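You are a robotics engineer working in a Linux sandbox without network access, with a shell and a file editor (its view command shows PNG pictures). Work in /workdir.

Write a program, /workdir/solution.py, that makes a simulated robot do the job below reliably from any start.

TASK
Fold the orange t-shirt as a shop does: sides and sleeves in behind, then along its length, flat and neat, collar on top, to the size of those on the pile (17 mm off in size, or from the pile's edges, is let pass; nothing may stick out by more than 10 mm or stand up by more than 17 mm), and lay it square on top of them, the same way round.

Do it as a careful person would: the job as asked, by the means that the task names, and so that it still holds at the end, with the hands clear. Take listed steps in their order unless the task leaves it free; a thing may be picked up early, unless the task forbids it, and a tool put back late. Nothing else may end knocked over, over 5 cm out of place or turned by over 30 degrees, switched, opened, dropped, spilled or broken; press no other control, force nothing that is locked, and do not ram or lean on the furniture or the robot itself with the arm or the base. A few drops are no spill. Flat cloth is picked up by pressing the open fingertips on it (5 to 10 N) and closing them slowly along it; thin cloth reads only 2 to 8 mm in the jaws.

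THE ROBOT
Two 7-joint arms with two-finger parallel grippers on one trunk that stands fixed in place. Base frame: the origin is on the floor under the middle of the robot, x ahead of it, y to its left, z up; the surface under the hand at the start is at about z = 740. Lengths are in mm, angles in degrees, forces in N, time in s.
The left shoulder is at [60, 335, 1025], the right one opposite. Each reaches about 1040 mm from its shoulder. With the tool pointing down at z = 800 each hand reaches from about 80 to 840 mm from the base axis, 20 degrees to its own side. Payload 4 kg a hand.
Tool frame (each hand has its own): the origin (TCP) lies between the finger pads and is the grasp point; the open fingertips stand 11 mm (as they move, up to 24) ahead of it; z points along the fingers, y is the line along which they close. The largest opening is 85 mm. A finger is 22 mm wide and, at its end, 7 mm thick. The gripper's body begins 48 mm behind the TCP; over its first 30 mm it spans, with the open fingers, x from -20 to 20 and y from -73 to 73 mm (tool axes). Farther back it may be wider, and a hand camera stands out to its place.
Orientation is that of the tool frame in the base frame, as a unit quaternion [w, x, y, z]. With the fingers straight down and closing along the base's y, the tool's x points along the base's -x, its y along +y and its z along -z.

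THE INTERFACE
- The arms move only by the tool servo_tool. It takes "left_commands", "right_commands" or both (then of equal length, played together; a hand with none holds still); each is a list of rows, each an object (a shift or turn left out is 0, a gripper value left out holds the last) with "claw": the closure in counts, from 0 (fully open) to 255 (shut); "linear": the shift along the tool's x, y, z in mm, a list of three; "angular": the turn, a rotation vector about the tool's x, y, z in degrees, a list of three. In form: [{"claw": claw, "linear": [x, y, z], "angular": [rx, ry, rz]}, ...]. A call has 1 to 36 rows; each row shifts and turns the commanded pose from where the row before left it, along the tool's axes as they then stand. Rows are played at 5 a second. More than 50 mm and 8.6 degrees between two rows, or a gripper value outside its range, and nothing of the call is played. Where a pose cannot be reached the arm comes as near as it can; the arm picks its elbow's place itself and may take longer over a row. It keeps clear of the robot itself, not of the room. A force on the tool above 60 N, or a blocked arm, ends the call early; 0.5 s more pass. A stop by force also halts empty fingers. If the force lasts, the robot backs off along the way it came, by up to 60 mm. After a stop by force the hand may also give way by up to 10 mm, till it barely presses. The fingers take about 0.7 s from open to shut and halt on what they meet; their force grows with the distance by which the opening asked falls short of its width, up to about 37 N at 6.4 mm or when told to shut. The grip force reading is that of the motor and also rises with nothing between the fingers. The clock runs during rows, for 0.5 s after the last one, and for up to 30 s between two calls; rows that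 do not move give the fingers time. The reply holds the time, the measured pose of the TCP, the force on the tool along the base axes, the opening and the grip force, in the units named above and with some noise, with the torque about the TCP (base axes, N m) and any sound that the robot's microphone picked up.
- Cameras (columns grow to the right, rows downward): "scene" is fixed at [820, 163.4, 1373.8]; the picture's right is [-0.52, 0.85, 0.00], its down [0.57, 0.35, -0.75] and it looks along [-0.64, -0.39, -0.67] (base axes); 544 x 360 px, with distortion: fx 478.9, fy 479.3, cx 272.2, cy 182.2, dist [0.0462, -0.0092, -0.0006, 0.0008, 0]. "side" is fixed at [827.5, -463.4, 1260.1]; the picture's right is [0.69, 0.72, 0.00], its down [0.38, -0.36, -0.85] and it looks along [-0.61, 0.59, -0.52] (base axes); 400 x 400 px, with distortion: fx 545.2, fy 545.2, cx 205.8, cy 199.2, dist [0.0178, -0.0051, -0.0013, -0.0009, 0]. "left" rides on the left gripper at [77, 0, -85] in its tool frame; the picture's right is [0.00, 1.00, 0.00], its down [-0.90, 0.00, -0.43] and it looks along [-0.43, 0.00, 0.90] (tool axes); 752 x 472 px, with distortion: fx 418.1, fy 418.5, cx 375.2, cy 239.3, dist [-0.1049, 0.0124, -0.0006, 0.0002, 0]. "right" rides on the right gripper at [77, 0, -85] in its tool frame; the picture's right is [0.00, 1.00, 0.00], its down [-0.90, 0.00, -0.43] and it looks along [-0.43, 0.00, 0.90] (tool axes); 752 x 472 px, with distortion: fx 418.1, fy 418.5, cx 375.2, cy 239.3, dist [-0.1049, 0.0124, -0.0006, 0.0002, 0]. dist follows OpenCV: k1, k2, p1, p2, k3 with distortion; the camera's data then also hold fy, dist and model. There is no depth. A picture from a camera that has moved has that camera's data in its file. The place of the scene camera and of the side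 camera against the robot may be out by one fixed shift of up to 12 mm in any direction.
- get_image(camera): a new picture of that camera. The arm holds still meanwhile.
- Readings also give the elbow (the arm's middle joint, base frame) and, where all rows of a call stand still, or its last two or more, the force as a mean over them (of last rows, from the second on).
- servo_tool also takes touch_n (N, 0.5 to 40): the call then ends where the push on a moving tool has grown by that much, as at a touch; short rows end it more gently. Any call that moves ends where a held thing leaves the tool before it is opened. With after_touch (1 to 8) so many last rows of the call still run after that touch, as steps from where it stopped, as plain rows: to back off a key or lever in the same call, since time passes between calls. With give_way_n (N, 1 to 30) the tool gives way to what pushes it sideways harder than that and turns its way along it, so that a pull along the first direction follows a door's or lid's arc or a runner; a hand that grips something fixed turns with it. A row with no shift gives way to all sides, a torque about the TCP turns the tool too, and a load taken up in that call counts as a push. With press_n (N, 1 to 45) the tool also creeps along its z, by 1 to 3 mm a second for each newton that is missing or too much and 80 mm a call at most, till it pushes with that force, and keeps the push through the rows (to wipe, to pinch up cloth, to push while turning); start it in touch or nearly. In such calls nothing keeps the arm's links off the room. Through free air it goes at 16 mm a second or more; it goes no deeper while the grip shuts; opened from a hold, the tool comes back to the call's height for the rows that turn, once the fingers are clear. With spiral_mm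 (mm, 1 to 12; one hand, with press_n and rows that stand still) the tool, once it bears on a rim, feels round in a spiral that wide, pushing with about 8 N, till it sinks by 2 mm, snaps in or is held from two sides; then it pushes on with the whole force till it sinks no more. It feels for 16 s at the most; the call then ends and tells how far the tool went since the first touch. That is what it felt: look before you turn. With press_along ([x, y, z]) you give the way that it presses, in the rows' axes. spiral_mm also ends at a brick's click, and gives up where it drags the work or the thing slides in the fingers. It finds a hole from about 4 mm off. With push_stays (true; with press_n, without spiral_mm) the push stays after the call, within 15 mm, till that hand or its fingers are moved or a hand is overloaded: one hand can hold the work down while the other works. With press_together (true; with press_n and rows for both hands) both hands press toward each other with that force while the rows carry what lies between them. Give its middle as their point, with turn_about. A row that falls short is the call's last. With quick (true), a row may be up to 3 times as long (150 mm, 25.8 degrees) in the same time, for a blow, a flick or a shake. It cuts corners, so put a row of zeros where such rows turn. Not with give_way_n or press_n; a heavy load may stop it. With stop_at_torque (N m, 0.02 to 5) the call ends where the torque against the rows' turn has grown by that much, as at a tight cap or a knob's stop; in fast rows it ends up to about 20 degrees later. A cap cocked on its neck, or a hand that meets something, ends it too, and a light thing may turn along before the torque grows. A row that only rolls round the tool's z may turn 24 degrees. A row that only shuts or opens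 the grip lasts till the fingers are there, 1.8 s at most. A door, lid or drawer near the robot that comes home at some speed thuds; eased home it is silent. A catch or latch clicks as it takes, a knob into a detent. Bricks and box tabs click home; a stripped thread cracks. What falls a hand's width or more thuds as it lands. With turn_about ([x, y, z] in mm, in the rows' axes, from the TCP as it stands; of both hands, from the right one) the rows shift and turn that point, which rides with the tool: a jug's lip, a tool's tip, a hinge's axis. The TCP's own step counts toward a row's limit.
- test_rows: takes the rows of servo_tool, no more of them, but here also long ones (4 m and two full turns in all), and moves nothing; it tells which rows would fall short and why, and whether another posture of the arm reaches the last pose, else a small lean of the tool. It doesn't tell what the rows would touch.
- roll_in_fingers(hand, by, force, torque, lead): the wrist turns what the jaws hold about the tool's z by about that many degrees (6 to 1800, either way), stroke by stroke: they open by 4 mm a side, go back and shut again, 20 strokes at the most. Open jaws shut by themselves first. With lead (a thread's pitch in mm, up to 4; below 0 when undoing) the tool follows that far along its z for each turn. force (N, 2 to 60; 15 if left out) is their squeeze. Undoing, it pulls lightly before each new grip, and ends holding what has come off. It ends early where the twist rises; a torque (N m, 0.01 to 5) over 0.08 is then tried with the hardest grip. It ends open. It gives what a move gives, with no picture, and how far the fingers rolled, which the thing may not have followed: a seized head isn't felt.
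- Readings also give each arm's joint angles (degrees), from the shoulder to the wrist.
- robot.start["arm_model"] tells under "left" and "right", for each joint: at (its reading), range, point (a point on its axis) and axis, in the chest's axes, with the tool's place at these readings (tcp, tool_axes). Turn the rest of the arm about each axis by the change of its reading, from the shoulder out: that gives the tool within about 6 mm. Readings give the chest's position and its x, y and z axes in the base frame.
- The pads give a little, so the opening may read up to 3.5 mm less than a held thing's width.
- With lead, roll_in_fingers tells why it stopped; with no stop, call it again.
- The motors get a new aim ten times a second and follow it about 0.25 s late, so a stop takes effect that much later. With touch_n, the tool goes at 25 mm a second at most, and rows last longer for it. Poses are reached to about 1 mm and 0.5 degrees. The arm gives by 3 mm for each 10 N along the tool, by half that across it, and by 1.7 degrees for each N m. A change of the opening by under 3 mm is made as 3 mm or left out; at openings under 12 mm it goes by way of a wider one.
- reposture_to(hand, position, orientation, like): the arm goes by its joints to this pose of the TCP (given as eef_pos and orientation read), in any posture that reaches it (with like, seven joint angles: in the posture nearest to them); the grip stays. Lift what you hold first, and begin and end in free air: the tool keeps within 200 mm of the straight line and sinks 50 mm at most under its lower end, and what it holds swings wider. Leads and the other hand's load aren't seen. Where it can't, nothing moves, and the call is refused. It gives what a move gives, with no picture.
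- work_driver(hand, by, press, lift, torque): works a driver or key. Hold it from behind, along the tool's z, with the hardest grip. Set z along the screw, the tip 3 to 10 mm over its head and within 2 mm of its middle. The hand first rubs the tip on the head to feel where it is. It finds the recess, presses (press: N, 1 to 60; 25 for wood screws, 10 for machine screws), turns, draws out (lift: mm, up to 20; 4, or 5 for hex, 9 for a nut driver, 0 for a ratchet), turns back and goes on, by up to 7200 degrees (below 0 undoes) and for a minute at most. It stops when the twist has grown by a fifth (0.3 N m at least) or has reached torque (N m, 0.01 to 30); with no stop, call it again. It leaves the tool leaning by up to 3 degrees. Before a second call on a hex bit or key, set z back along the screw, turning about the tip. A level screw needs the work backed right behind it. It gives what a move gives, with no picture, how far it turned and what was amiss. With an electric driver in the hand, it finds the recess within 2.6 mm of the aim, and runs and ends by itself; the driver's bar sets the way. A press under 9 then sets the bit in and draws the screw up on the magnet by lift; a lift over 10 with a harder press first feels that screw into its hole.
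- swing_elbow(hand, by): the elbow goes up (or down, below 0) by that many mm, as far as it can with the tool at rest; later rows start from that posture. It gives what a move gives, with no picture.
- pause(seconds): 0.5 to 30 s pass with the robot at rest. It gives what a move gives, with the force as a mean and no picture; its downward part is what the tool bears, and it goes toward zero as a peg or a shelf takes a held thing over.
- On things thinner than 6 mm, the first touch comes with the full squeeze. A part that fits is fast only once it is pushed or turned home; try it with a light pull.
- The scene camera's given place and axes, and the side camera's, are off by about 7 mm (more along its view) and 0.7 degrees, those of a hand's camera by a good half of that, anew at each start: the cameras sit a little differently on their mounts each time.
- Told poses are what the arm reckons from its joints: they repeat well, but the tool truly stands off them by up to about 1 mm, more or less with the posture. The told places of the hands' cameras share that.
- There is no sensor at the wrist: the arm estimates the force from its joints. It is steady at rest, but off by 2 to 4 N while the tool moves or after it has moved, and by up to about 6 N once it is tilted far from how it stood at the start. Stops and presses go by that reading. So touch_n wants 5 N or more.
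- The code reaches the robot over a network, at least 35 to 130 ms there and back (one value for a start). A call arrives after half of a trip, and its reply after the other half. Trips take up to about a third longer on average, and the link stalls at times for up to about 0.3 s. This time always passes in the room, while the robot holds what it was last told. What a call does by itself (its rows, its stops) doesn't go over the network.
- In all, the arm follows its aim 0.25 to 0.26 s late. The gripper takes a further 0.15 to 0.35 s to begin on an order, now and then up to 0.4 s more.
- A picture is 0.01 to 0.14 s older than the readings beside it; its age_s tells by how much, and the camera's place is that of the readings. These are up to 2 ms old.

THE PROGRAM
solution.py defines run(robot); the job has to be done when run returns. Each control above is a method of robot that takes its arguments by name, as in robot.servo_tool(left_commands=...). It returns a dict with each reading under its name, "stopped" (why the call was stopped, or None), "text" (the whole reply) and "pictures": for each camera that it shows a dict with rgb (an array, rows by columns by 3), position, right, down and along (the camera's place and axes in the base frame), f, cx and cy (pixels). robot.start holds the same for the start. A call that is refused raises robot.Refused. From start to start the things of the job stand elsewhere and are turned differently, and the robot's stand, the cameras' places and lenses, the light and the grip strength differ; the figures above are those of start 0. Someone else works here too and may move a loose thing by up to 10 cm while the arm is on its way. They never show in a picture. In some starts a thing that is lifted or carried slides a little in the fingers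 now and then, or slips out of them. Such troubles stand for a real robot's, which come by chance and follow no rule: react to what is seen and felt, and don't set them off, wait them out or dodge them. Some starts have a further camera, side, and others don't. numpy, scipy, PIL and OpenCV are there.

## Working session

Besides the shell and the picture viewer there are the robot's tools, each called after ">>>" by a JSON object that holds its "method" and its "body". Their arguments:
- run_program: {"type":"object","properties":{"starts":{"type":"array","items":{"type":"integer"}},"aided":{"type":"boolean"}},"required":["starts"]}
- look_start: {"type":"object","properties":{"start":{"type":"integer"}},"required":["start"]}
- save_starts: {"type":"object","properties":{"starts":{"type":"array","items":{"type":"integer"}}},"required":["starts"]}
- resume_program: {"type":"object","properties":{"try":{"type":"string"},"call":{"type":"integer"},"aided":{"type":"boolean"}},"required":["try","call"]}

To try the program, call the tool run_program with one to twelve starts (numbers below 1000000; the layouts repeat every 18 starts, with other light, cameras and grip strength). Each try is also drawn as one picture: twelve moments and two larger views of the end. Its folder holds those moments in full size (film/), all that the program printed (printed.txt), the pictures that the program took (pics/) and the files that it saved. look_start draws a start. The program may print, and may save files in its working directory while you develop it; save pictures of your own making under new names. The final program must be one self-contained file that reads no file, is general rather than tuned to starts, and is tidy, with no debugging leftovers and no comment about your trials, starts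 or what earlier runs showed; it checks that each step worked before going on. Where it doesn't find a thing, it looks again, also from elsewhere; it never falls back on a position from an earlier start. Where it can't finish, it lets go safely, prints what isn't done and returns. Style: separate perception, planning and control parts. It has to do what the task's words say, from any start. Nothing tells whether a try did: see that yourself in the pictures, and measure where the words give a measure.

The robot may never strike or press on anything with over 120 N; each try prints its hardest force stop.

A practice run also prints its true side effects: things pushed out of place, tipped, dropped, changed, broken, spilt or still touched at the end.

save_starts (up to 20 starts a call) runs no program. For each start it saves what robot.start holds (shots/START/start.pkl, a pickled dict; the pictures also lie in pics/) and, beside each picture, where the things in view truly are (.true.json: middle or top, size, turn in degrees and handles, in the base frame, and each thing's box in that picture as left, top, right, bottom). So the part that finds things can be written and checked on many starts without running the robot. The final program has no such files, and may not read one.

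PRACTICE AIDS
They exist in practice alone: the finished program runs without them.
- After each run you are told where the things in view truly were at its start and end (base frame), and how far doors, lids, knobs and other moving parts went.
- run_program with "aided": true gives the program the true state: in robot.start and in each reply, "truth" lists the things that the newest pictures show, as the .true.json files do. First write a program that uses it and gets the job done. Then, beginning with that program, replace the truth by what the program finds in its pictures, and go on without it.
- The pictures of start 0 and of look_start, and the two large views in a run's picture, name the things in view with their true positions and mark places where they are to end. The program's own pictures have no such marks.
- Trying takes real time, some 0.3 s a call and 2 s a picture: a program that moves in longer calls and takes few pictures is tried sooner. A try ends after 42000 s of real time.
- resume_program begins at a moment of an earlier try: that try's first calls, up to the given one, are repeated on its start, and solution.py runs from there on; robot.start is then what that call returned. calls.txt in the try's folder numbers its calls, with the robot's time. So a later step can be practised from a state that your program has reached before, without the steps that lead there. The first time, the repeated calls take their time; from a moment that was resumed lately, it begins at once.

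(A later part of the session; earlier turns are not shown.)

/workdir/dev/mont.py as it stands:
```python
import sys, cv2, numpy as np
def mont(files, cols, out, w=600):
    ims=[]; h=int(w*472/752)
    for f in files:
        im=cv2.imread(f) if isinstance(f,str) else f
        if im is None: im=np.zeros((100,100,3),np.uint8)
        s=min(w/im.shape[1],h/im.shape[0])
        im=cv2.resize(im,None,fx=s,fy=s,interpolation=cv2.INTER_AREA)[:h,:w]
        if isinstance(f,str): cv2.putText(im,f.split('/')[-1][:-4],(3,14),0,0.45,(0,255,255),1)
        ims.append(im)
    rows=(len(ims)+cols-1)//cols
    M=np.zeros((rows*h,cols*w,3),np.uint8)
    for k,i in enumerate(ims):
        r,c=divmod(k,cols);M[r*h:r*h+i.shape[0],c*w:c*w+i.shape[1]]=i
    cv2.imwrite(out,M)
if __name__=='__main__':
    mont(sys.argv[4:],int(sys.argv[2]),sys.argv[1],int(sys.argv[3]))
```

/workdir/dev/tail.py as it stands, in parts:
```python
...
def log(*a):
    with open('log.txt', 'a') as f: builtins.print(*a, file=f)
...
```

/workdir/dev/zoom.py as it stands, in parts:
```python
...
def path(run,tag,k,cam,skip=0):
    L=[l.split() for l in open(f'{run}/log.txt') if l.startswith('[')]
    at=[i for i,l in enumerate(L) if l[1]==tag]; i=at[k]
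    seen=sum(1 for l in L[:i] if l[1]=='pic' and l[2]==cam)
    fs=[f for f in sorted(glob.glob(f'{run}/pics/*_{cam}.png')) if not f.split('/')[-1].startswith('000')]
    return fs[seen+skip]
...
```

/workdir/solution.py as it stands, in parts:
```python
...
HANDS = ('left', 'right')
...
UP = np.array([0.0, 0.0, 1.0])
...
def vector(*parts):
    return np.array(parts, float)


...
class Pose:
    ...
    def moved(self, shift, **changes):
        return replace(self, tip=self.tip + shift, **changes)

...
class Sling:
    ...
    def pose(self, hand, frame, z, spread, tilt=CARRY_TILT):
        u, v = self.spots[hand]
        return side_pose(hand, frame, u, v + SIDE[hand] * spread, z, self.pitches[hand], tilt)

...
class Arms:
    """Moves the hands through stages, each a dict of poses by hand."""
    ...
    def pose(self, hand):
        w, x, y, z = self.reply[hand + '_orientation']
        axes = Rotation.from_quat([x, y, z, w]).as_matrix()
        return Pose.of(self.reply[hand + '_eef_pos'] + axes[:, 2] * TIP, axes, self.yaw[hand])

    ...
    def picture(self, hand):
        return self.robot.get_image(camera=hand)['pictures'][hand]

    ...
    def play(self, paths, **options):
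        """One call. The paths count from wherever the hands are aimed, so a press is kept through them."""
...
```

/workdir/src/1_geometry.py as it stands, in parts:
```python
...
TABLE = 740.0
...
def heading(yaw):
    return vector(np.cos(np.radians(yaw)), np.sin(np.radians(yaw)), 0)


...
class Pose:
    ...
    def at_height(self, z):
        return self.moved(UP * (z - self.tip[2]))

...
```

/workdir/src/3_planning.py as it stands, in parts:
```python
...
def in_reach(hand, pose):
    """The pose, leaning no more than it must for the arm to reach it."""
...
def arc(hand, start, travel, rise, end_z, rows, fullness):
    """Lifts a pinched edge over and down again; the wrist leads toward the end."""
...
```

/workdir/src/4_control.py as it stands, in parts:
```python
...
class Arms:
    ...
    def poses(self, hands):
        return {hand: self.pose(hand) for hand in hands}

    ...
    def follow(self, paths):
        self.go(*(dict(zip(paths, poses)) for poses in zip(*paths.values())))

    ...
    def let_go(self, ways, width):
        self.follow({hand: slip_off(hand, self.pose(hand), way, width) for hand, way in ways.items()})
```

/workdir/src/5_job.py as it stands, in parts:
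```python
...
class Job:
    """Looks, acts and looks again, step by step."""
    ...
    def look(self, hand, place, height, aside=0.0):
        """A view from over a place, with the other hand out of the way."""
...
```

View /workdir/view/a.png

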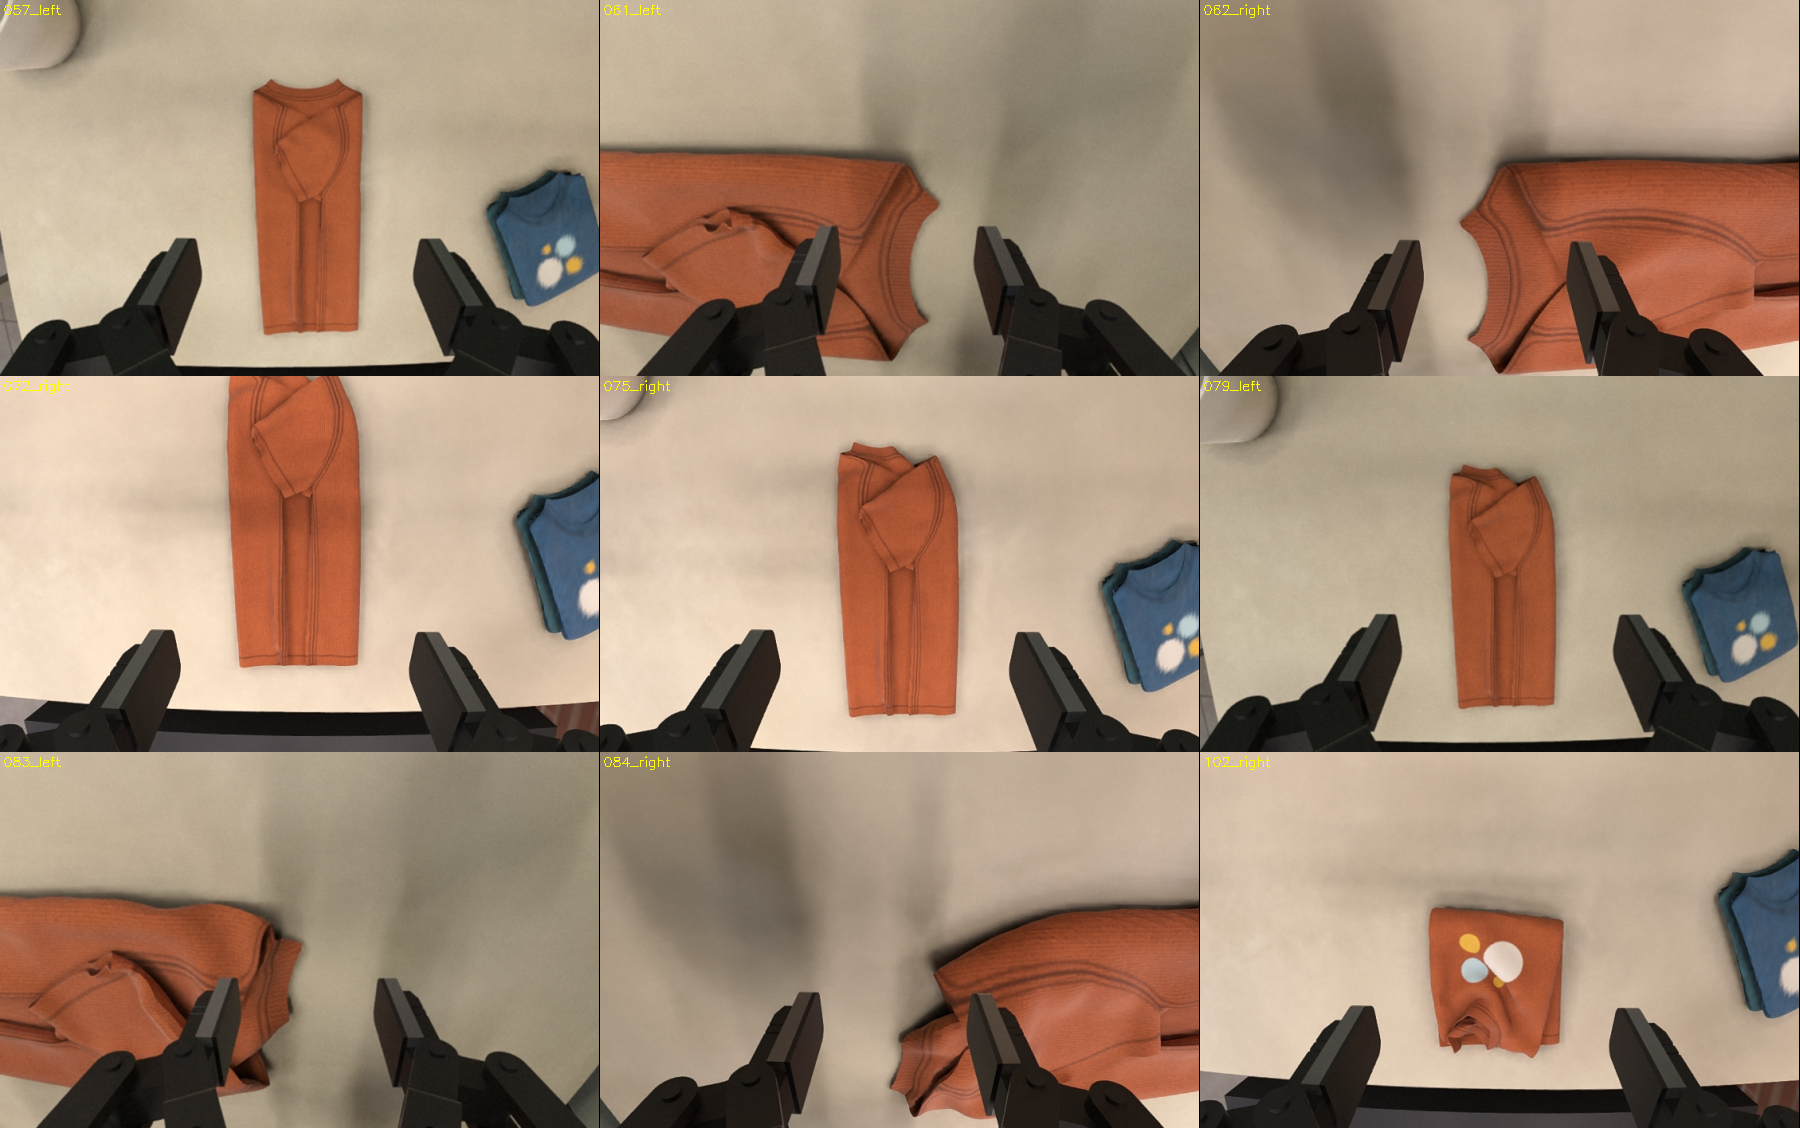

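```bash
cd /workdir && cat > dev/pinches.py <<'E'
import re,glob,sys
for d in sorted(glob.glob('runs/0[01]*_start*/log.txt')):
    if int(d[5:8])<int(sys.argv[1]): continue
    T=open(d).read()
    calls=re.split(r'\n(?=\[\d+\] )',T)
    folds=[l for l in T.split('\n') if l.startswith('FOLDS')]
    for i,c in enumerate(calls):
        if ' press' in c.split('\n')[0] and re.search(r'left .*yaw (2[5-8]\d|-[789]\d) ',c) and re.search(r'right .*yaw (-2[5-8]\d|[789]\d) ',c) and 'pinch ' in c.split('\n')[0]:
            def g(c): return re.findall(r'(left|right) \[([^\]]*)\].* F \[([^\]]*)\] w ([\d.]+) g ([\d.]+)',c)
            a=g(c); b=g(calls[i+1])
            print(d[5:-8].ljust(13), ' '.join(f"{x[0][0]} z{float(x[1].split()[2])-740:4.1f} w{x[3]:>4} g{x[4]:>4}" for x in a), '->', ' '.join(f"w{x[3]:>4} g{x[4]:>4}" for x in b), 'SLIP' if 'left the tool' in calls[i+1] else '', folds[1].split(']')[1][:12] if len(folds)>1 else '')
E
python3 dev/pinches.py 6
```

```text
010_start18   l z 4.6 w 7.3 g 4.0 r z 3.6 w 5.9 g 2.5 -> w 3.2 g28.2 w 3.2 g29.1   1.5 1 -1 [7
010_start22   l z 4.7 w 6.1 g 3.3 r z 4.4 w 6.4 g 4.0 -> w 2.9 g27.8 w 3.5 g27.8   -0.9 1 -1 [
010_start28   l z 3.9 w 7.2 g 5.0 r z 5.4 w 6.4 g 4.4 -> w 4.0 g39.3 w 3.2 g38.6   1.4 -1 1 [8
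010_start30   l z 4.3 w 6.8 g 8.3 r z 4.0 w 5.6 g 5.5 -> w 6.4 g 6.5 w 5.2 g 4.6   -0.3 -1 1 [
010_start31   l z 5.4 w 6.5 g 4.0 r z 3.8 w 5.9 g 6.9 -> w 4.0 g30.5 w 3.2 g29.6   -1.1 -1 1 [
010_start35   l z 4.2 w 6.4 g 8.5 r z 4.2 w 6.9 g 8.0 -> w 6.0 g 7.1 w 3.6 g39.0   -0.9 -1 1 [
011_start25   l z 4.4 w 7.1 g 8.0 r z 4.3 w 6.0 g 3.9 -> w 6.8 g 6.8 w 2.7 g33.9   0.4 -1 1 [8
011_start29   l z 4.6 w 3.6 g37.8 r z 5.0 w 5.9 g 3.7 -> w 3.3 g37.5 w 3.3 g38.1   -1.4 -1 1 [
011_start33   l z 4.0 w 3.9 g29.3 r z 3.9 w 6.9 g 6.8 -> w 3.7 g29.1 w 3.7 g30.7   -0.4 1 -1 [
011_start36   l z 4.6 w 2.0 g30.6 r z 4.0 w 5.5 g 2.8 -> w 2.0 g31.3 w 3.2 g31.5   -0.2 1 -1 [
011_start40   l z 4.3 w 6.8 g12.1 r z 4.3 w 6.1 g 6.3 -> w 4.2 g41.6 w 3.0 g42.0   -0.6 1 -1 [
011_start48   l z 5.0 w 6.5 g 6.4 r z 3.9 w 7.2 g 4.6 -> w 4.0 g35.4 w 3.1 g35.3   -0.5 -1 1 [
012_start20   l z 4.7 w 3.5 g42.9 r z 5.4 w 5.9 g 7.2 -> w 3.5 g43.0 w 3.5 g43.1   0.3 -1 1 [8
012_start20   l z 2.7 w 5.5 g30.8 r z 2.5 w 0.0 g34.2 -> w 5.5 g30.3 w63.6 g 0.1   0.3 -1 1 [8
012_start20   l z 2.7 w 5.5 g30.4 r z 2.5 w 0.0 g33.1 -> w 5.5 g30.5 w72.4 g 0.0   0.3 -1 1 [8
012_start20   l z 2.7 w 5.5 g30.3 r z 3.8 w 0.0 g20.1 -> w 5.5 g30.4 w80.7 g 0.1   0.3 -1 1 [8
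012_start20   l z 3.1 w 5.9 g 7.9 r z 2.5 w 0.0 g34.3 -> w 5.9 g 8.1 w64.5 g 0.2   0.3 -1 1 [8
012_start20   l z 3.1 w 5.9 g 8.1 r z 2.7 w 0.0 g32.7 -> w 5.9 g 7.8 w72.4 g 0.0   0.3 -1 1 [8
012_start20   l z 3.1 w 5.9 g 7.8 r z 2.4 w 0.0 g34.1 -> w 5.9 g 7.8 w80.7 g 0.0   0.3 -1 1 [8
012_start21   l z 5.1 w 6.6 g 4.2 r z 4.7 w 5.1 g 5.0 -> w 3.9 g24.3 w 2.7 g25.1   1.2 -1 1 [7
012_start23   l z 4.2 w 6.8 g 4.9 r z 4.4 w 5.6 g 4.7 -> w 3.6 g31.1 w 3.2 g30.7   1.0 -1 1 [8
012_start24   l z 4.5 w 6.7 g 9.7 r z 4.2 w 5.5 g 8.0 -> w 6.5 g 8.3 w 4.8 g 5.1   -1.1 -1 1 [
012_start26   l z 4.2 w 3.6 g43.5 r z 4.4 w 5.6 g 4.8 -> w 3.6 g43.6 w 2.5 g43.9   -0.6 -1 1 [
013_start37   l z 4.6 w 6.0 g16.1 r z 4.7 w 5.5 g 6.0 -> w 6.0 g14.6 w 2.8 g41.8   4.2 -1 1 [7
013_start37   l z 4.1 w 3.7 g40.8 r z 4.4 w 6.4 g 4.7 -> w 3.7 g40.5 w 3.2 g41.4   4.2 -1 1 [7
013_start38   l z 4.5 w 4.3 g20.0 r z 4.9 w 1.9 g19.5 -> w 4.1 g19.6 w 1.9 g19.3   0.9 -1 1 [8
013_start39   l z 4.9 w 7.7 g 5.5 r z 4.0 w 7.0 g 5.3 -> w 7.0 g 4.6 w 3.8 g21.7   2.0 -1 [68.
013_start41   l z 4.3 w 7.1 g 9.4 r z 4.3 w 6.8 g 6.0 -> w 6.8 g 6.8 w 3.1 g42.4   1.1 -1 1 [9
013_start42   l z 4.1 w 4.2 g36.3 r z 3.7 w 7.6 g 4.6 -> w 4.2 g35.6 w 2.7 g33.6   -1.4 -1 [92
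013_start44   l z 5.1 w 5.9 g 3.9 r z 4.3 w 5.9 g 5.3 -> w 3.6 g32.7 w 3.6 g33.2   -0.5 -1 1 [
013_start45   l z 4.1 w 7.6 g 9.1 r z 4.4 w 4.4 g20.9 -> w 6.3 g 6.6 w 4.4 g20.9   2.6 -1 1 [8
013_start46   l z 4.7 w 5.3 g17.0 r z 5.7 w 4.5 g29.2 -> w 4.5 g28.6 w 3.9 g28.4   0.6 -1 1 [9
013_start49   l z 5.0 w 6.9 g 3.0 r z 4.7 w 6.9 g 4.3 -> w 3.6 g33.9 w 3.6 g34.4   1.6 -1 1 [7
013_start50   l z 3.9 w 6.4 g11.6 r z 4.0 w 3.5 g14.7 -> w 4.5 g39.7 w 3.2 g12.9   0.2 -1 1 [9
013_start52   l z 4.4 w 4.0 g37.8 r z 4.5 w 5.7 g 4.4 -> w 4.0 g36.8 w 3.6 g40.1   1.4 -1 1 [7
013_start54   l z 4.7 w 3.9 g33.1 r z 4.0 w 6.8 g 4.7 -> w 3.6 g38.1 w 3.6 g38.2   -0.6 1 -1 [
014_start55   l z 4.6 w 3.1 g39.7 r z 4.5 w 6.3 g 4.3 -> w 3.1 g39.8 w 3.1 g39.9   3.6 -1 1 [7
014_start57   l z 4.7 w 6.8 g 7.5 r z 3.9 w 4.0 g23.8 -> w 6.4 g 6.4 w 4.0 g23.7   1.3 -1 1 [7
014_start65   l z 4.6 w 6.8 g 7.6 r z 4.7 w 6.5 g 6.1 -> w 6.8 g 6.4 w 5.3 g 3.2   0.2 -1 1 [8
014_start68   l z 4.5 w 7.6 g 3.3 r z 3.7 w 6.8 g 4.1 -> w 4.0 g28.1 w 0.0 g17.1 SLIP  -0.7 -1 1 [
014_start68   l z 4.6 w 7.6 g 3.3 r z 3.1 w 2.8 g31.4 -> w 4.0 g29.2 w 2.8 g32.1   -0.7 -1 1 [
014_start70   l z 4.5 w 5.6 g 7.4 r z 5.1 w 6.0 g 8.9 -> w 5.2 g 7.0 w 3.2 g41.8   0.0 -1 1 [8
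014_start72   l z 4.1 w 7.2 g 4.2 r z 4.2 w 6.1 g 3.3 -> w 4.0 g34.3 w 2.9 g34.8   -0.3 1 -1 [
015_start56   l z 4.0 w 3.7 g41.0 r z 4.2 w 5.9 g 7.5 -> w 3.7 g40.8 w 3.3 g40.3   -1.0 -1 1 [
015_start58   l z 4.7 w 5.7 g15.1 r z 4.2 w 3.1 g22.8 -> w 5.2 g15.6 w 3.1 g22.8   -0.9 1 -1 [
015_start59   l z 3.9 w 8.1 g 8.3 r z 4.3 w 7.8 g 4.4 -> w 7.1 g 6.9 w 7.1 g 3.5   1.3 -1 1 [8
015_start61   l z 3.9 w 4.1 g42.1 r z 5.4 w 2.8 g41.8 -> w 4.1 g41.8 w 2.4 g41.7   -0.3 -1 1 [
015_start66   l z 4.4 w 8.1 g 7.2 r z 4.4 w 3.3 g34.2 -> w 4.4 g43.6 w 3.3 g33.0   1.4 -1 1 [8
015_start71   l z 3.9 w 6.9 g 4.1 r z 4.2 w 6.9 g 3.7 -> w 3.6 g29.8 w 2.6 g29.8   0.2 -1 1 [9
016_start65   l z 4.3 w 7.1 g 9.6 r z 4.3 w 5.6 g 5.3 -> w 6.8 g 7.7 w 3.1 g26.7   1.0 -1 1 [8
016_start66   l z 4.6 w 4.4 g37.0 r z 4.1 w 3.0 g41.9 -> w 4.1 g36.7 w 3.0 g41.7   0.7 -1 1 [8
016_start67   l z 4.2 w 5.9 g 5.3 r z 4.7 w 3.1 g23.7 -> w 3.1 g23.7 w 2.8 g23.2   0.5 -1 1 [9
016_start71   l z 3.9 w 6.9 g 6.9 r z 4.2 w 6.9 g 4.1 -> w 3.6 g29.7 w 2.6 g29.1   0.7 -1 1 [9
016_start73   l z 5.6 w 4.4 g 8.4 r z 4.1 w 4.0 g11.8 -> w 3.6 g 6.5 w 3.6 g11.5   2.9 -1 1 [7
016_start90   l z 4.4 w 7.2 g 5.8 r z 3.9 w 6.9 g 4.2 -> w 3.9 g33.2 w 3.6 g32.8   0.3 1 -1 [8
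017_start108  l z 4.0 w 6.5 g 6.5 r z 3.9 w 7.1 g 3.8 -> w 6.0 g 4.6 w 3.2 g33.1   -0.8 1 -1 [
017_start65   l z 4.5 w 3.7 g26.8 r z 4.7 w 3.7 g27.2 -> w 3.1 g26.5 w 3.1 g27.0   1.3 -1 1 [9
017_start66   l z 4.4 w 8.1 g 7.6 r z 4.3 w 3.0 g34.1 -> w 4.4 g44.2 w 3.0 g34.5   1.2 -1 1 [9
017_start73   l z 4.7 w 7.1 g 9.5 r z 4.2 w 6.1 g 2.7 -> w 6.1 g 7.1 w 0.0 g21.4 SLIP  2.9 -1 1 [7
017_start73   l z 4.6 w 3.1 g 3.8 r z 4.1 w 6.7 g 4.9 -> w 3.1 g 3.7 w 3.6 g30.8   2.9 -1 1 [7
017_start88   l z 4.3 w 6.5 g 4.9 r z 5.2 w 6.8 g 7.7 -> w 5.5 g 3.5 w 5.2 g 4.8   1.1 -1 1 [8
017_start90   l z 4.4 w 7.5 g 6.5 r z 4.0 w 7.2 g 7.1 -> w 6.9 g 3.9 w 3.9 g33.1   0.5 1 -1 [8
018_start126  l z 4.4 w 6.8 g 9.6 r z 4.4 w 4.8 g 4.0 -> w 6.0 g 8.8 w 4.4 g 3.2   -0.2 1 -1 [
018_start60   l z 4.9 w 4.3 g37.8 r z 4.3 w 5.9 g 6.4 -> w 4.3 g38.2 w 5.5 g 5.0   -0.9 -1 1 [
018_start63   l z 5.0 w 7.6 g 5.2 r z 4.6 w 6.4 g 4.2 -> w 6.9 g 4.0 w 0.0 g19.3 SLIP  0.9 -1 1 [7
018_start63   l z 4.5 w 6.0 g 3.5 r z 3.9 w 6.4 g 4.4 -> w 3.7 g30.4 w 3.7 g30.9   0.9 -1 1 [7
018_start64   l z 5.9 w 6.3 g 7.5 r z 4.7 w 3.6 g31.9 -> w 6.1 g 6.7 w 3.1 g31.6   -1.8 -1 1 [
018_start69   l z 4.5 w 6.4 g 5.3 r z 3.9 w 7.2 g 3.8 -> w 3.6 g36.9 w 0.0 g15.9 SLIP  1.0 1 -1 [8
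018_start69   l z 4.8 w 1.2 g34.2 r z 1.8 w 0.0 g24.0 -> w 1.2 g33.6 w64.4 g 0.0   1.0 1 -1 [8
018_start69   l z 4.6 w 1.2 g33.4 r z 2.3 w 1.6 g37.1 -> w 1.2 g33.9 w 1.6 g36.8   1.0 1 -1 [8
018_start84   l z 4.6 w 5.6 g15.7 r z 4.4 w 7.2 g 4.0 -> w 4.8 g13.8 w 4.0 g20.6   -0.7 -1 1 [
```

```bash
cd /workdir && cat dev/mk.sh; sed -n 36,56p runs/018_start69/calls.txt; cat > dev/exp1.py <<'E'


def run(robot):
    a = Arms(robot)
    a.sunk = dict.fromkeys(HANDS, 4.5)
    def show(tag):
        r = a.reply
        print(tag, 't %.1f' % r['t'], *['%s z %.1f w %.1f g %.1f' % (h[0], a.pose(h).tip[2] - 740, r[h + '_width'], r[h + '_grasp_force']) for h in HANDS], r['stopped'])
    def pics():
        for h in HANDS: a.picture(h)
    show('start'); pics()
    for up in (6, 4, 5, 10, 15, 20):
        a.play({h: [a.pose(h), a.pose(h).moved(UP * up + vector(-0.4 * up, 0, 0))] for h in HANDS})
        show(up); pics()
E
dev/mk.sh dev/exp1.py; ls -la solution.py
```

```text
#!/bin/bash
cd /workdir; cat src/[1-5]_*.py "$@" > solution.py; python3 -m py_compile solution.py && date
36 62.9 s get_image
37 63.9 s servo_tool
38 67.3 s servo_tool
39 71.1 s servo_tool
40 74.3 s servo_tool
41 75.3 s servo_tool
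42 79.7 s reposture_to
43 83.4 s servo_tool
44 83.5 s get_image
45 87.5 s servo_tool
46 89.5 s servo_tool
47 89.6 s get_image
48 89.7 s get_image
49 91.5 s servo_tool
50 95.3 s servo_tool
51 96.8 s servo_tool
52 99.2 s servo_tool
53 101.6 s servo_tool
54 102.6 s servo_tool
55 105.6 s servo_tool
56 105.8 s get_image
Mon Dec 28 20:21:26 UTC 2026
-rw-r--r-- 1 agent agent 61658 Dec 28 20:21 solution.py
```

>>> {"method": "resume_program", "body": {"try": "018_start69", "call": 50}}

```text
start 69: the program ran to its end; ended at 104 s after 20 calls; force stops 0; side effects: kid tee is still touched; picture: runs/019_start69/film.png
truly, at the start (base frame, mm): orange t-shirt middle [518.0, -46.0, 742.0], its own corners (two of the hem, then the upper outer ends) [[304.0, -234.0, 742.0], [272.0, 97.0, 742.0], [608.0, 216.0, 743.0], [657.0, -286.0, 743.0]], the middle of its top edge [720.0, -27.0, 742.0], 100% lying open; folded blue t-shirt middle [465.0, -445.0, 771.0], turned -65.0 degrees; folded teal t-shirt middle [472.0, -439.0, 750.0], turned -67.0 degrees
truly, at the end (base frame, mm): orange t-shirt middle [515.0, -9.0, 752.0], its own corners (two of the hem, then the upper outer ends) [[297.0, -35.0, 753.0], [295.0, 10.0, 758.0], [620.0, -55.0, 760.0], [623.0, 42.0, 763.0]], the middle of its top edge [674.0, -3.0, 795.0], 47% lying open; glazed planter middle [835.0, 440.0, 825.0], turned -90.0 degrees; folded teal t-shirt middle [472.0, -439.0, 750.0], turned -67.0 degrees; folded blue t-shirt middle [465.0, -445.0, 771.0], turned -65.0 degrees
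start t 95.3 l z 4.4 w 6.4 g 5.2 r z 4.0 w 7.2 g 4.1 None
6 t 97.0 l z 4.8 w 6.4 g 4.4 r z 5.2 w 3.6 g 33.2 None
4 t 98.6 l z 7.1 w 3.6 g 36.6 r z 7.7 w 3.6 g 31.8 None
5 t 99.7 l z 11.6 w 3.6 g 36.9 r z 12.5 w 3.6 g 32.0 None
10 t 101.0 l z 22.1 w 3.2 g 36.7 r z 21.6 w 3.2 g 32.5 None
15 t 102.0 l z 35.0 w 3.2 g 37.0 r z 37.4 w 3.6 g 32.7 None
20 t 103.2 l z 56.9 w 3.2 g 37.1 r z 57.2 w 3.2 g 32.3 None
```

```bash
cd /workdir && ls runs/019_start69/pics | grep png | tr '\n' ' '; python3 - <<'E'
import sys,glob,cv2
sys.path.insert(0,'dev')
from mont import mont
fs=sorted(glob.glob('runs/019_start69/pics/*_left.png')+glob.glob('runs/019_start69/pics/*_right.png'))
fs=[f for f in fs if not f.split('/')[-1].startswith('000')]
L=[f for f in fs if 'left' in f][-7:];R=[f for f in fs if 'right' in f][-7:]
ims=[cv2.imread(f)[220:400,235:520] for f in [L[0],L[1],L[3],L[6],R[0],R[1],R[3],R[6]]]
mont(ims,4,'view/a.png',450)
E
```

```text
067_left.png 068_right.png 070_left.png 071_right.png 073_left.png 074_right.png 076_left.png 077_right.png 080_left.png 081_right.png 083_left.png 084_right.png 086_left.png 087_right.png 
```

View /workdir/view/a.png

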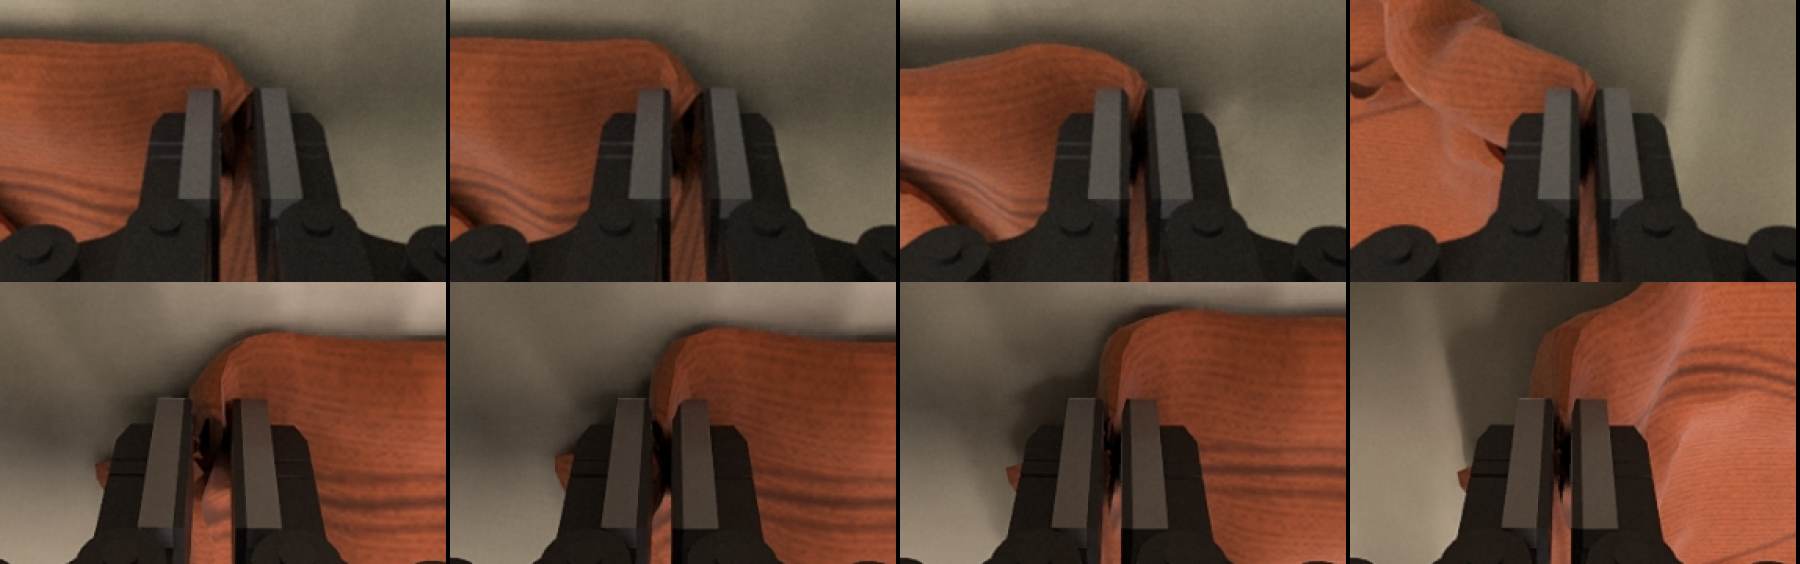

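```bash
cd /workdir && cat > dev/exp2.py <<'E'


def run(robot):
    a = Arms(robot)
    a.sunk = dict.fromkeys(HANDS, 4.5)
    def show(tag):
        r = a.reply
        print(tag, 't %.1f' % r['t'], *['%s %s w %.1f g %.1f' % (h[0], np.round(a.pose(h).tip, 1), r[h + '_width'], r[h + '_grasp_force']) for h in HANDS], r['stopped'])
    show('start')
    paths = {h: arc(h, a.pose(h), -heading(1.0) * 400, 160, TABLE + 24, 20, 0.8)[:9] for h in HANDS}
    print([np.round(p.tip - a.pose('right').tip).tolist() for p in paths['right']])
    try:
        a.follow(paths)
    except Slipped:
        pass
    show('arc')
    for h in HANDS: a.picture(h)
E
dev/mk.sh dev/exp2.py
```

```text
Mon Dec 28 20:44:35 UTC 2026
```

>>> {"method": "resume_program", "body": {"try": "018_start69", "call": 50}}

```text
start 69: the program ran to its end; ended at 97 s after 3 calls; force stops 0; side effects: kid tee is still touched; picture: runs/020_start69/film.png
truly, at the start (base frame, mm): orange t-shirt middle [518.0, -46.0, 742.0], its own corners (two of the hem, then the upper outer ends) [[304.0, -234.0, 742.0], [272.0, 97.0, 742.0], [608.0, 216.0, 743.0], [657.0, -286.0, 743.0]], the middle of its top edge [720.0, -27.0, 742.0], 100% lying open; folded blue t-shirt middle [465.0, -445.0, 771.0], turned -65.0 degrees; folded teal t-shirt middle [472.0, -439.0, 750.0], turned -67.0 degrees
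truly, at the end (base frame, mm): orange t-shirt middle [515.0, -7.0, 751.0], its own corners (two of the hem, then the upper outer ends) [[297.0, -35.0, 753.0], [295.0, 10.0, 758.0], [624.0, -52.0, 756.0], [614.0, 46.0, 767.0]], the middle of its top edge [671.0, 18.0, 783.0], 47% lying open; folded teal t-shirt middle [472.0, -439.0, 750.0], turned -67.0 degrees; folded blue t-shirt middle [465.0, -445.0, 771.0], turned -65.0 degrees; glazed planter middle [835.0, 440.0, 825.0], turned -90.0 degrees
start t 95.3 l [691.3  62.6 744.4] w 6.4 g 5.2 r [687.3 -73.6 744. ] w 7.2 g 4.1 None
[[-8.0, -0.0, 17.0], [-19.0, -0.0, 36.0], [-33.0, -1.0, 56.0], [-51.0, -1.0, 78.0], [-71.0, -1.0, 100.0], [-94.0, -2.0, 121.0], [-118.0, -2.0, 140.0], [-145.0, -3.0, 155.0], [-172.0, -3.0, 166.0]]
arc t 96.7 l [646.3  62.7 808.3] w 3.6 g 36.6 r [642.  -76.1 808.2] w 0.0 g 12.5 stopped in row 4 (right hand): the held thing left the tool; the commanded pose is now the measured one
```

```bash
cd /workdir && cat > dev/exp3.py <<'E'


def run(robot):
    a = Arms(robot)
    a.sunk = dict.fromkeys(HANDS, 4.5)
    def show(tag):
        r = a.reply
        print(tag, 't %.1f' % r['t'], *['%s %s w %.1f g %.1f' % (h[0], np.round(a.pose(h).tip, 1), r[h + '_width'], r[h + '_grasp_force']) for h in HANDS], r['stopped'])
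    show('start')
    starts = a.poses(HANDS)
    paths = {h: arc(h, a.pose(h), -heading(1.0) * 400, 160, TABLE + 24, 20, 0.8)[:12] for h in HANDS}
    a.follow({h: [starts[h].moved(UP * up) for up in (0, 2, 4, 6, 6)] for h in HANDS})
    show('eased')
    try:
        a.follow(paths)
    except Slipped:
        pass
    show('arc')
    for h in HANDS: a.picture(h)
E
dev/mk.sh dev/exp3.py
```

```text
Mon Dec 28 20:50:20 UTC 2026
```

>>> {"method": "resume_program", "body": {"try": "018_start69", "call": 50}}

```text
start 69: the program ran to its end; ended at 101 s after 4 calls; force stops 0; side effects: kid tee is still touched; picture: runs/021_start69/film.png
truly, at the start (base frame, mm): orange t-shirt middle [518.0, -46.0, 742.0], its own corners (two of the hem, then the upper outer ends) [[304.0, -234.0, 742.0], [272.0, 97.0, 742.0], [608.0, 216.0, 743.0], [657.0, -286.0, 743.0]], the middle of its top edge [720.0, -27.0, 742.0], 100% lying open; folded blue t-shirt middle [465.0, -445.0, 771.0], turned -65.0 degrees; folded teal t-shirt middle [472.0, -439.0, 750.0], turned -67.0 degrees
truly, at the end (base frame, mm): orange t-shirt middle [424.0, -14.0, 791.0], its own corners (two of the hem, then the upper outer ends) [[297.0, -35.0, 753.0], [295.0, 11.0, 758.0], [434.0, -66.0, 840.0], [363.0, -50.0, 805.0]], the middle of its top edge [444.0, -6.0, 904.0], 26% lying open; folded blue t-shirt middle [465.0, -445.0, 771.0], turned -65.0 degrees; folded teal t-shirt middle [472.0, -439.0, 750.0], turned -67.0 degrees
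start t 95.3 l [691.3  62.6 744.4] w 6.4 g 5.2 r [687.3 -73.6 744. ] w 7.2 g 4.1 None
eased t 97.5 l [689.1  63.7 747.3] w 3.6 g 36.6 r [684.4 -75.2 747.8] w 3.6 g 31.9 None
arc t 100.5 l [435.2  58.1 904.4] w 3.2 g 36.6 r [432.2 -79.1 904. ] w 3.2 g 31.6 None
```

```bash
cd /workdir && cat > dev/pinches2.py <<'E'
import re,glob,sys
for d in sorted(glob.glob('runs/0[01]*_start*/log.txt')):
    if int(d[5:8])<int(sys.argv[1]): continue
    T=open(d).read()
    calls=re.split(r'\n(?=\[\d+\] )',T); out=[]
    for i,c in enumerate(calls):
        if ' press' in c.split('\n')[0] and 'pinch ' in c.split('\n')[0]:
            def g(c): return re.findall(r'(left|right) \[([^\]]*)\].* F \[([^\]]*)\] w ([\d.]+) g ([\d.]+)',c)
            out.append(' '.join(f"{x[3]}/{float(x[4]):.0f}>{y[3]}/{float(y[4]):.0f}" for x,y in zip(g(c),g(calls[i+1])) if float(x[3])<30))
    print(d[5:-8].ljust(13),' | '.join(out))
E
python3 dev/pinches2.py 16
```

```text
016_start65   2.5/27>2.5/27 4.0/3>4.0/4 | 4.0/7>4.0/7 3.7/4>3.7/5 | 7.1/10>6.8/8 5.6/5>3.1/27 | 4.7/21>4.0/18
016_start66   1.9/44>1.9/44 2.2/43>2.2/44 | 3.0/42>3.0/41 1.9/42>1.9/42 | 4.4/37>4.1/37 3.0/42>3.0/42 | 4.1/44>4.1/44
016_start67   2.5/24>2.5/24 3.9/3>4.5/3 | 4.8/3>4.8/3 2.5/24>2.5/23 | 5.9/5>3.1/24 3.1/24>2.8/23 | 6.4/6>3.6/24
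016_start71   2.0/29>2.0/30 2.6/30>2.6/30 | 2.6/30>2.6/30 2.6/30>2.6/30 | 6.9/7>3.6/30 6.9/4>2.6/29 | 6.9/6>3.6/30
016_start73   2.1/31>2.1/31 3.1/30>3.1/31 | 2.7/30>2.7/31 2.7/31>2.7/30 | 4.4/8>3.6/6 4.0/12>3.6/12 | 6.7/5>4.0/31
016_start90   3.3/33>3.3/32 2.1/33>2.1/33 | 2.1/32>2.1/33 3.3/33>3.3/33 | 7.2/6>3.9/33 6.9/4>3.6/33 | 3.9/33>3.6/32
017_start108  2.7/37>2.7/37 2.0/37>2.0/37 | 2.4/36>2.4/37 3.2/37>2.7/36 | 6.5/6>6.0/5 7.1/4>3.2/33 | 6.8/7>3.6/37
017_start65   3.1/3>1.9/27 4.0/4>4.0/4 | 4.3/3>4.3/3 3.1/27>2.8/27 | 3.7/27>3.1/26 3.7/27>3.1/27 | 5.9/4>4.0/26
017_start66   1.9/44>1.9/44 3.0/44>3.0/44 | 3.0/39>3.0/39 3.3/44>3.3/44 | 8.1/8>4.4/44 3.0/34>3.0/34 | 4.4/43>4.1/42
017_start73   2.3/31>2.3/30 2.7/31>2.7/30 | 2.7/31>2.7/30 4.8/3>3.1/31 | 7.1/10>6.1/7 6.1/3>0.0/21 | 3.1/4>3.1/4 6.7/5>3.6/31 | 4.0/31>3.6/31
017_start88   3.2/3>3.2/3 4.0/4>4.0/5 | 3.2/20>3.2/20 2.8/5>2.8/6 | 6.5/5>5.5/4 6.8/8>5.2/5 | 6.5/6>4.5/20
017_start90   2.7/31>2.7/32 2.1/33>2.1/33 | 2.1/33>2.1/33 2.7/32>2.7/33 | 7.5/6>6.9/4 7.2/7>3.9/33 | 7.2/6>3.6/33
018_start126  4.4/5>4.1/4 2.7/5>2.7/6 | 2.7/5>2.4/5 4.8/3>4.4/3 | 6.8/10>6.0/9 4.8/4>4.4/3 | 4.8/22>4.4/22
018_start60   3.9/6>3.9/6 3.5/12>3.5/13 | 3.9/6>3.9/6 2.7/38>2.7/38 | 4.3/38>4.3/38 5.9/6>5.5/5 | 5.5/6>5.5/4
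018_start63   3.7/31>3.7/31 2.8/30>2.8/30 | 2.8/31>2.8/30 2.3/31>2.3/31 | 7.6/5>6.9/4 6.4/4>0.0/19 | 6.0/4>3.7/30 6.4/4>3.7/31 | 7.6/8>6.4/4
018_start64   4.8/5>4.8/4 3.1/32>3.1/32 | 3.1/32>3.1/32 2.3/32>2.3/32 | 6.3/8>6.1/7 3.6/32>3.1/32 | 4.0/32>4.0/32
018_start69   2.8/37>2.8/36 2.8/37>2.8/36 | 2.0/37>2.0/37 3.2/37>3.2/37 | 6.4/5>3.6/37 7.2/4>0.0/16 | 1.2/34>1.2/34 0.0/24>64.4/0 | 1.2/33>1.2/34 1.6/37>1.6/37 | 4.0/37>4.0/37
018_start84   2.8/21>2.4/21 3.2/20>3.2/20 | 4.0/6>4.0/6 2.4/19>2.4/19 | 5.6/16>4.8/14 7.2/4>4.0/21 | 8.4/3>5.2/20
```

```bash
cd /workdir && cat > dev/exp4.py <<'E'


def run(robot):
    job = Job(robot); a = job.arms
    a.sunk = dict.fromkeys(HANDS, 4.5)
    starts = a.poses(HANDS)
    paths = {h: arc(h, a.pose(h), -heading(1.0) * 400, 160, TABLE + 24, 20, 0.8) for h in HANDS}
    try:
        a.follow(paths)
    except Slipped as slip:
        row = round(slip.part * 20); print('row', row)
        back = {h: [*paths[h][:row][::-1], starts[h].at_height(TABLE + 12)] for h in HANDS}
        back['right'] = [in_reach('right', p.moved(UP * 40)) for p in back['right']]
        a.follow(back)
        a.let_go({h: heading(1.0) for h in HANDS}, 20)
    job.look('left', vector(510, 0, 745), 415)
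E
dev/mk.sh dev/exp4.py
```

```text
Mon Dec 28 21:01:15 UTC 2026
```

>>> {"method": "resume_program", "body": {"try": "018_start69", "call": 50}}

```text
start 69: the program ran to its end; ended at 106 s after 6 calls; force stops 0; side effects: none; picture: runs/022_start69/film.png
truly, at the start (base frame, mm): orange t-shirt middle [518.0, -46.0, 742.0], its own corners (two of the hem, then the upper outer ends) [[304.0, -234.0, 742.0], [272.0, 97.0, 742.0], [608.0, 216.0, 743.0], [657.0, -286.0, 743.0]], the middle of its top edge [720.0, -27.0, 742.0], 100% lying open; folded blue t-shirt middle [465.0, -445.0, 771.0], turned -65.0 degrees; folded teal t-shirt middle [472.0, -439.0, 750.0], turned -67.0 degrees
truly, at the end (base frame, mm): orange t-shirt middle [519.0, -7.0, 747.0], its own corners (two of the hem, then the upper outer ends) [[297.0, -35.0, 753.0], [295.0, 10.0, 758.0], [627.0, -53.0, 756.0], [628.0, 47.0, 757.0]], the middle of its top edge [711.0, 7.0, 742.0], 51% lying open; folded blue t-shirt middle [465.0, -445.0, 771.0], turned -65.0 degrees; folded teal t-shirt middle [472.0, -439.0, 750.0], turned -67.0 degrees
row 4
```

```bash
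cd /workdir && ls runs/022_start69/pics | grep png; python3 - <<'E'
import sys,glob,cv2
sys.path.insert(0,'dev')
from mont import mont
f=sorted(glob.glob('runs/022_start69/pics/*_left.png'))[-1]
mont([cv2.imread(x)[80:300,215:565] for x in ['runs/018_start69/pics/057_left.png','runs/018_start69/pics/079_left.png',f]],3,'view/a.png',600)
E
```

```text
074_left.png
```

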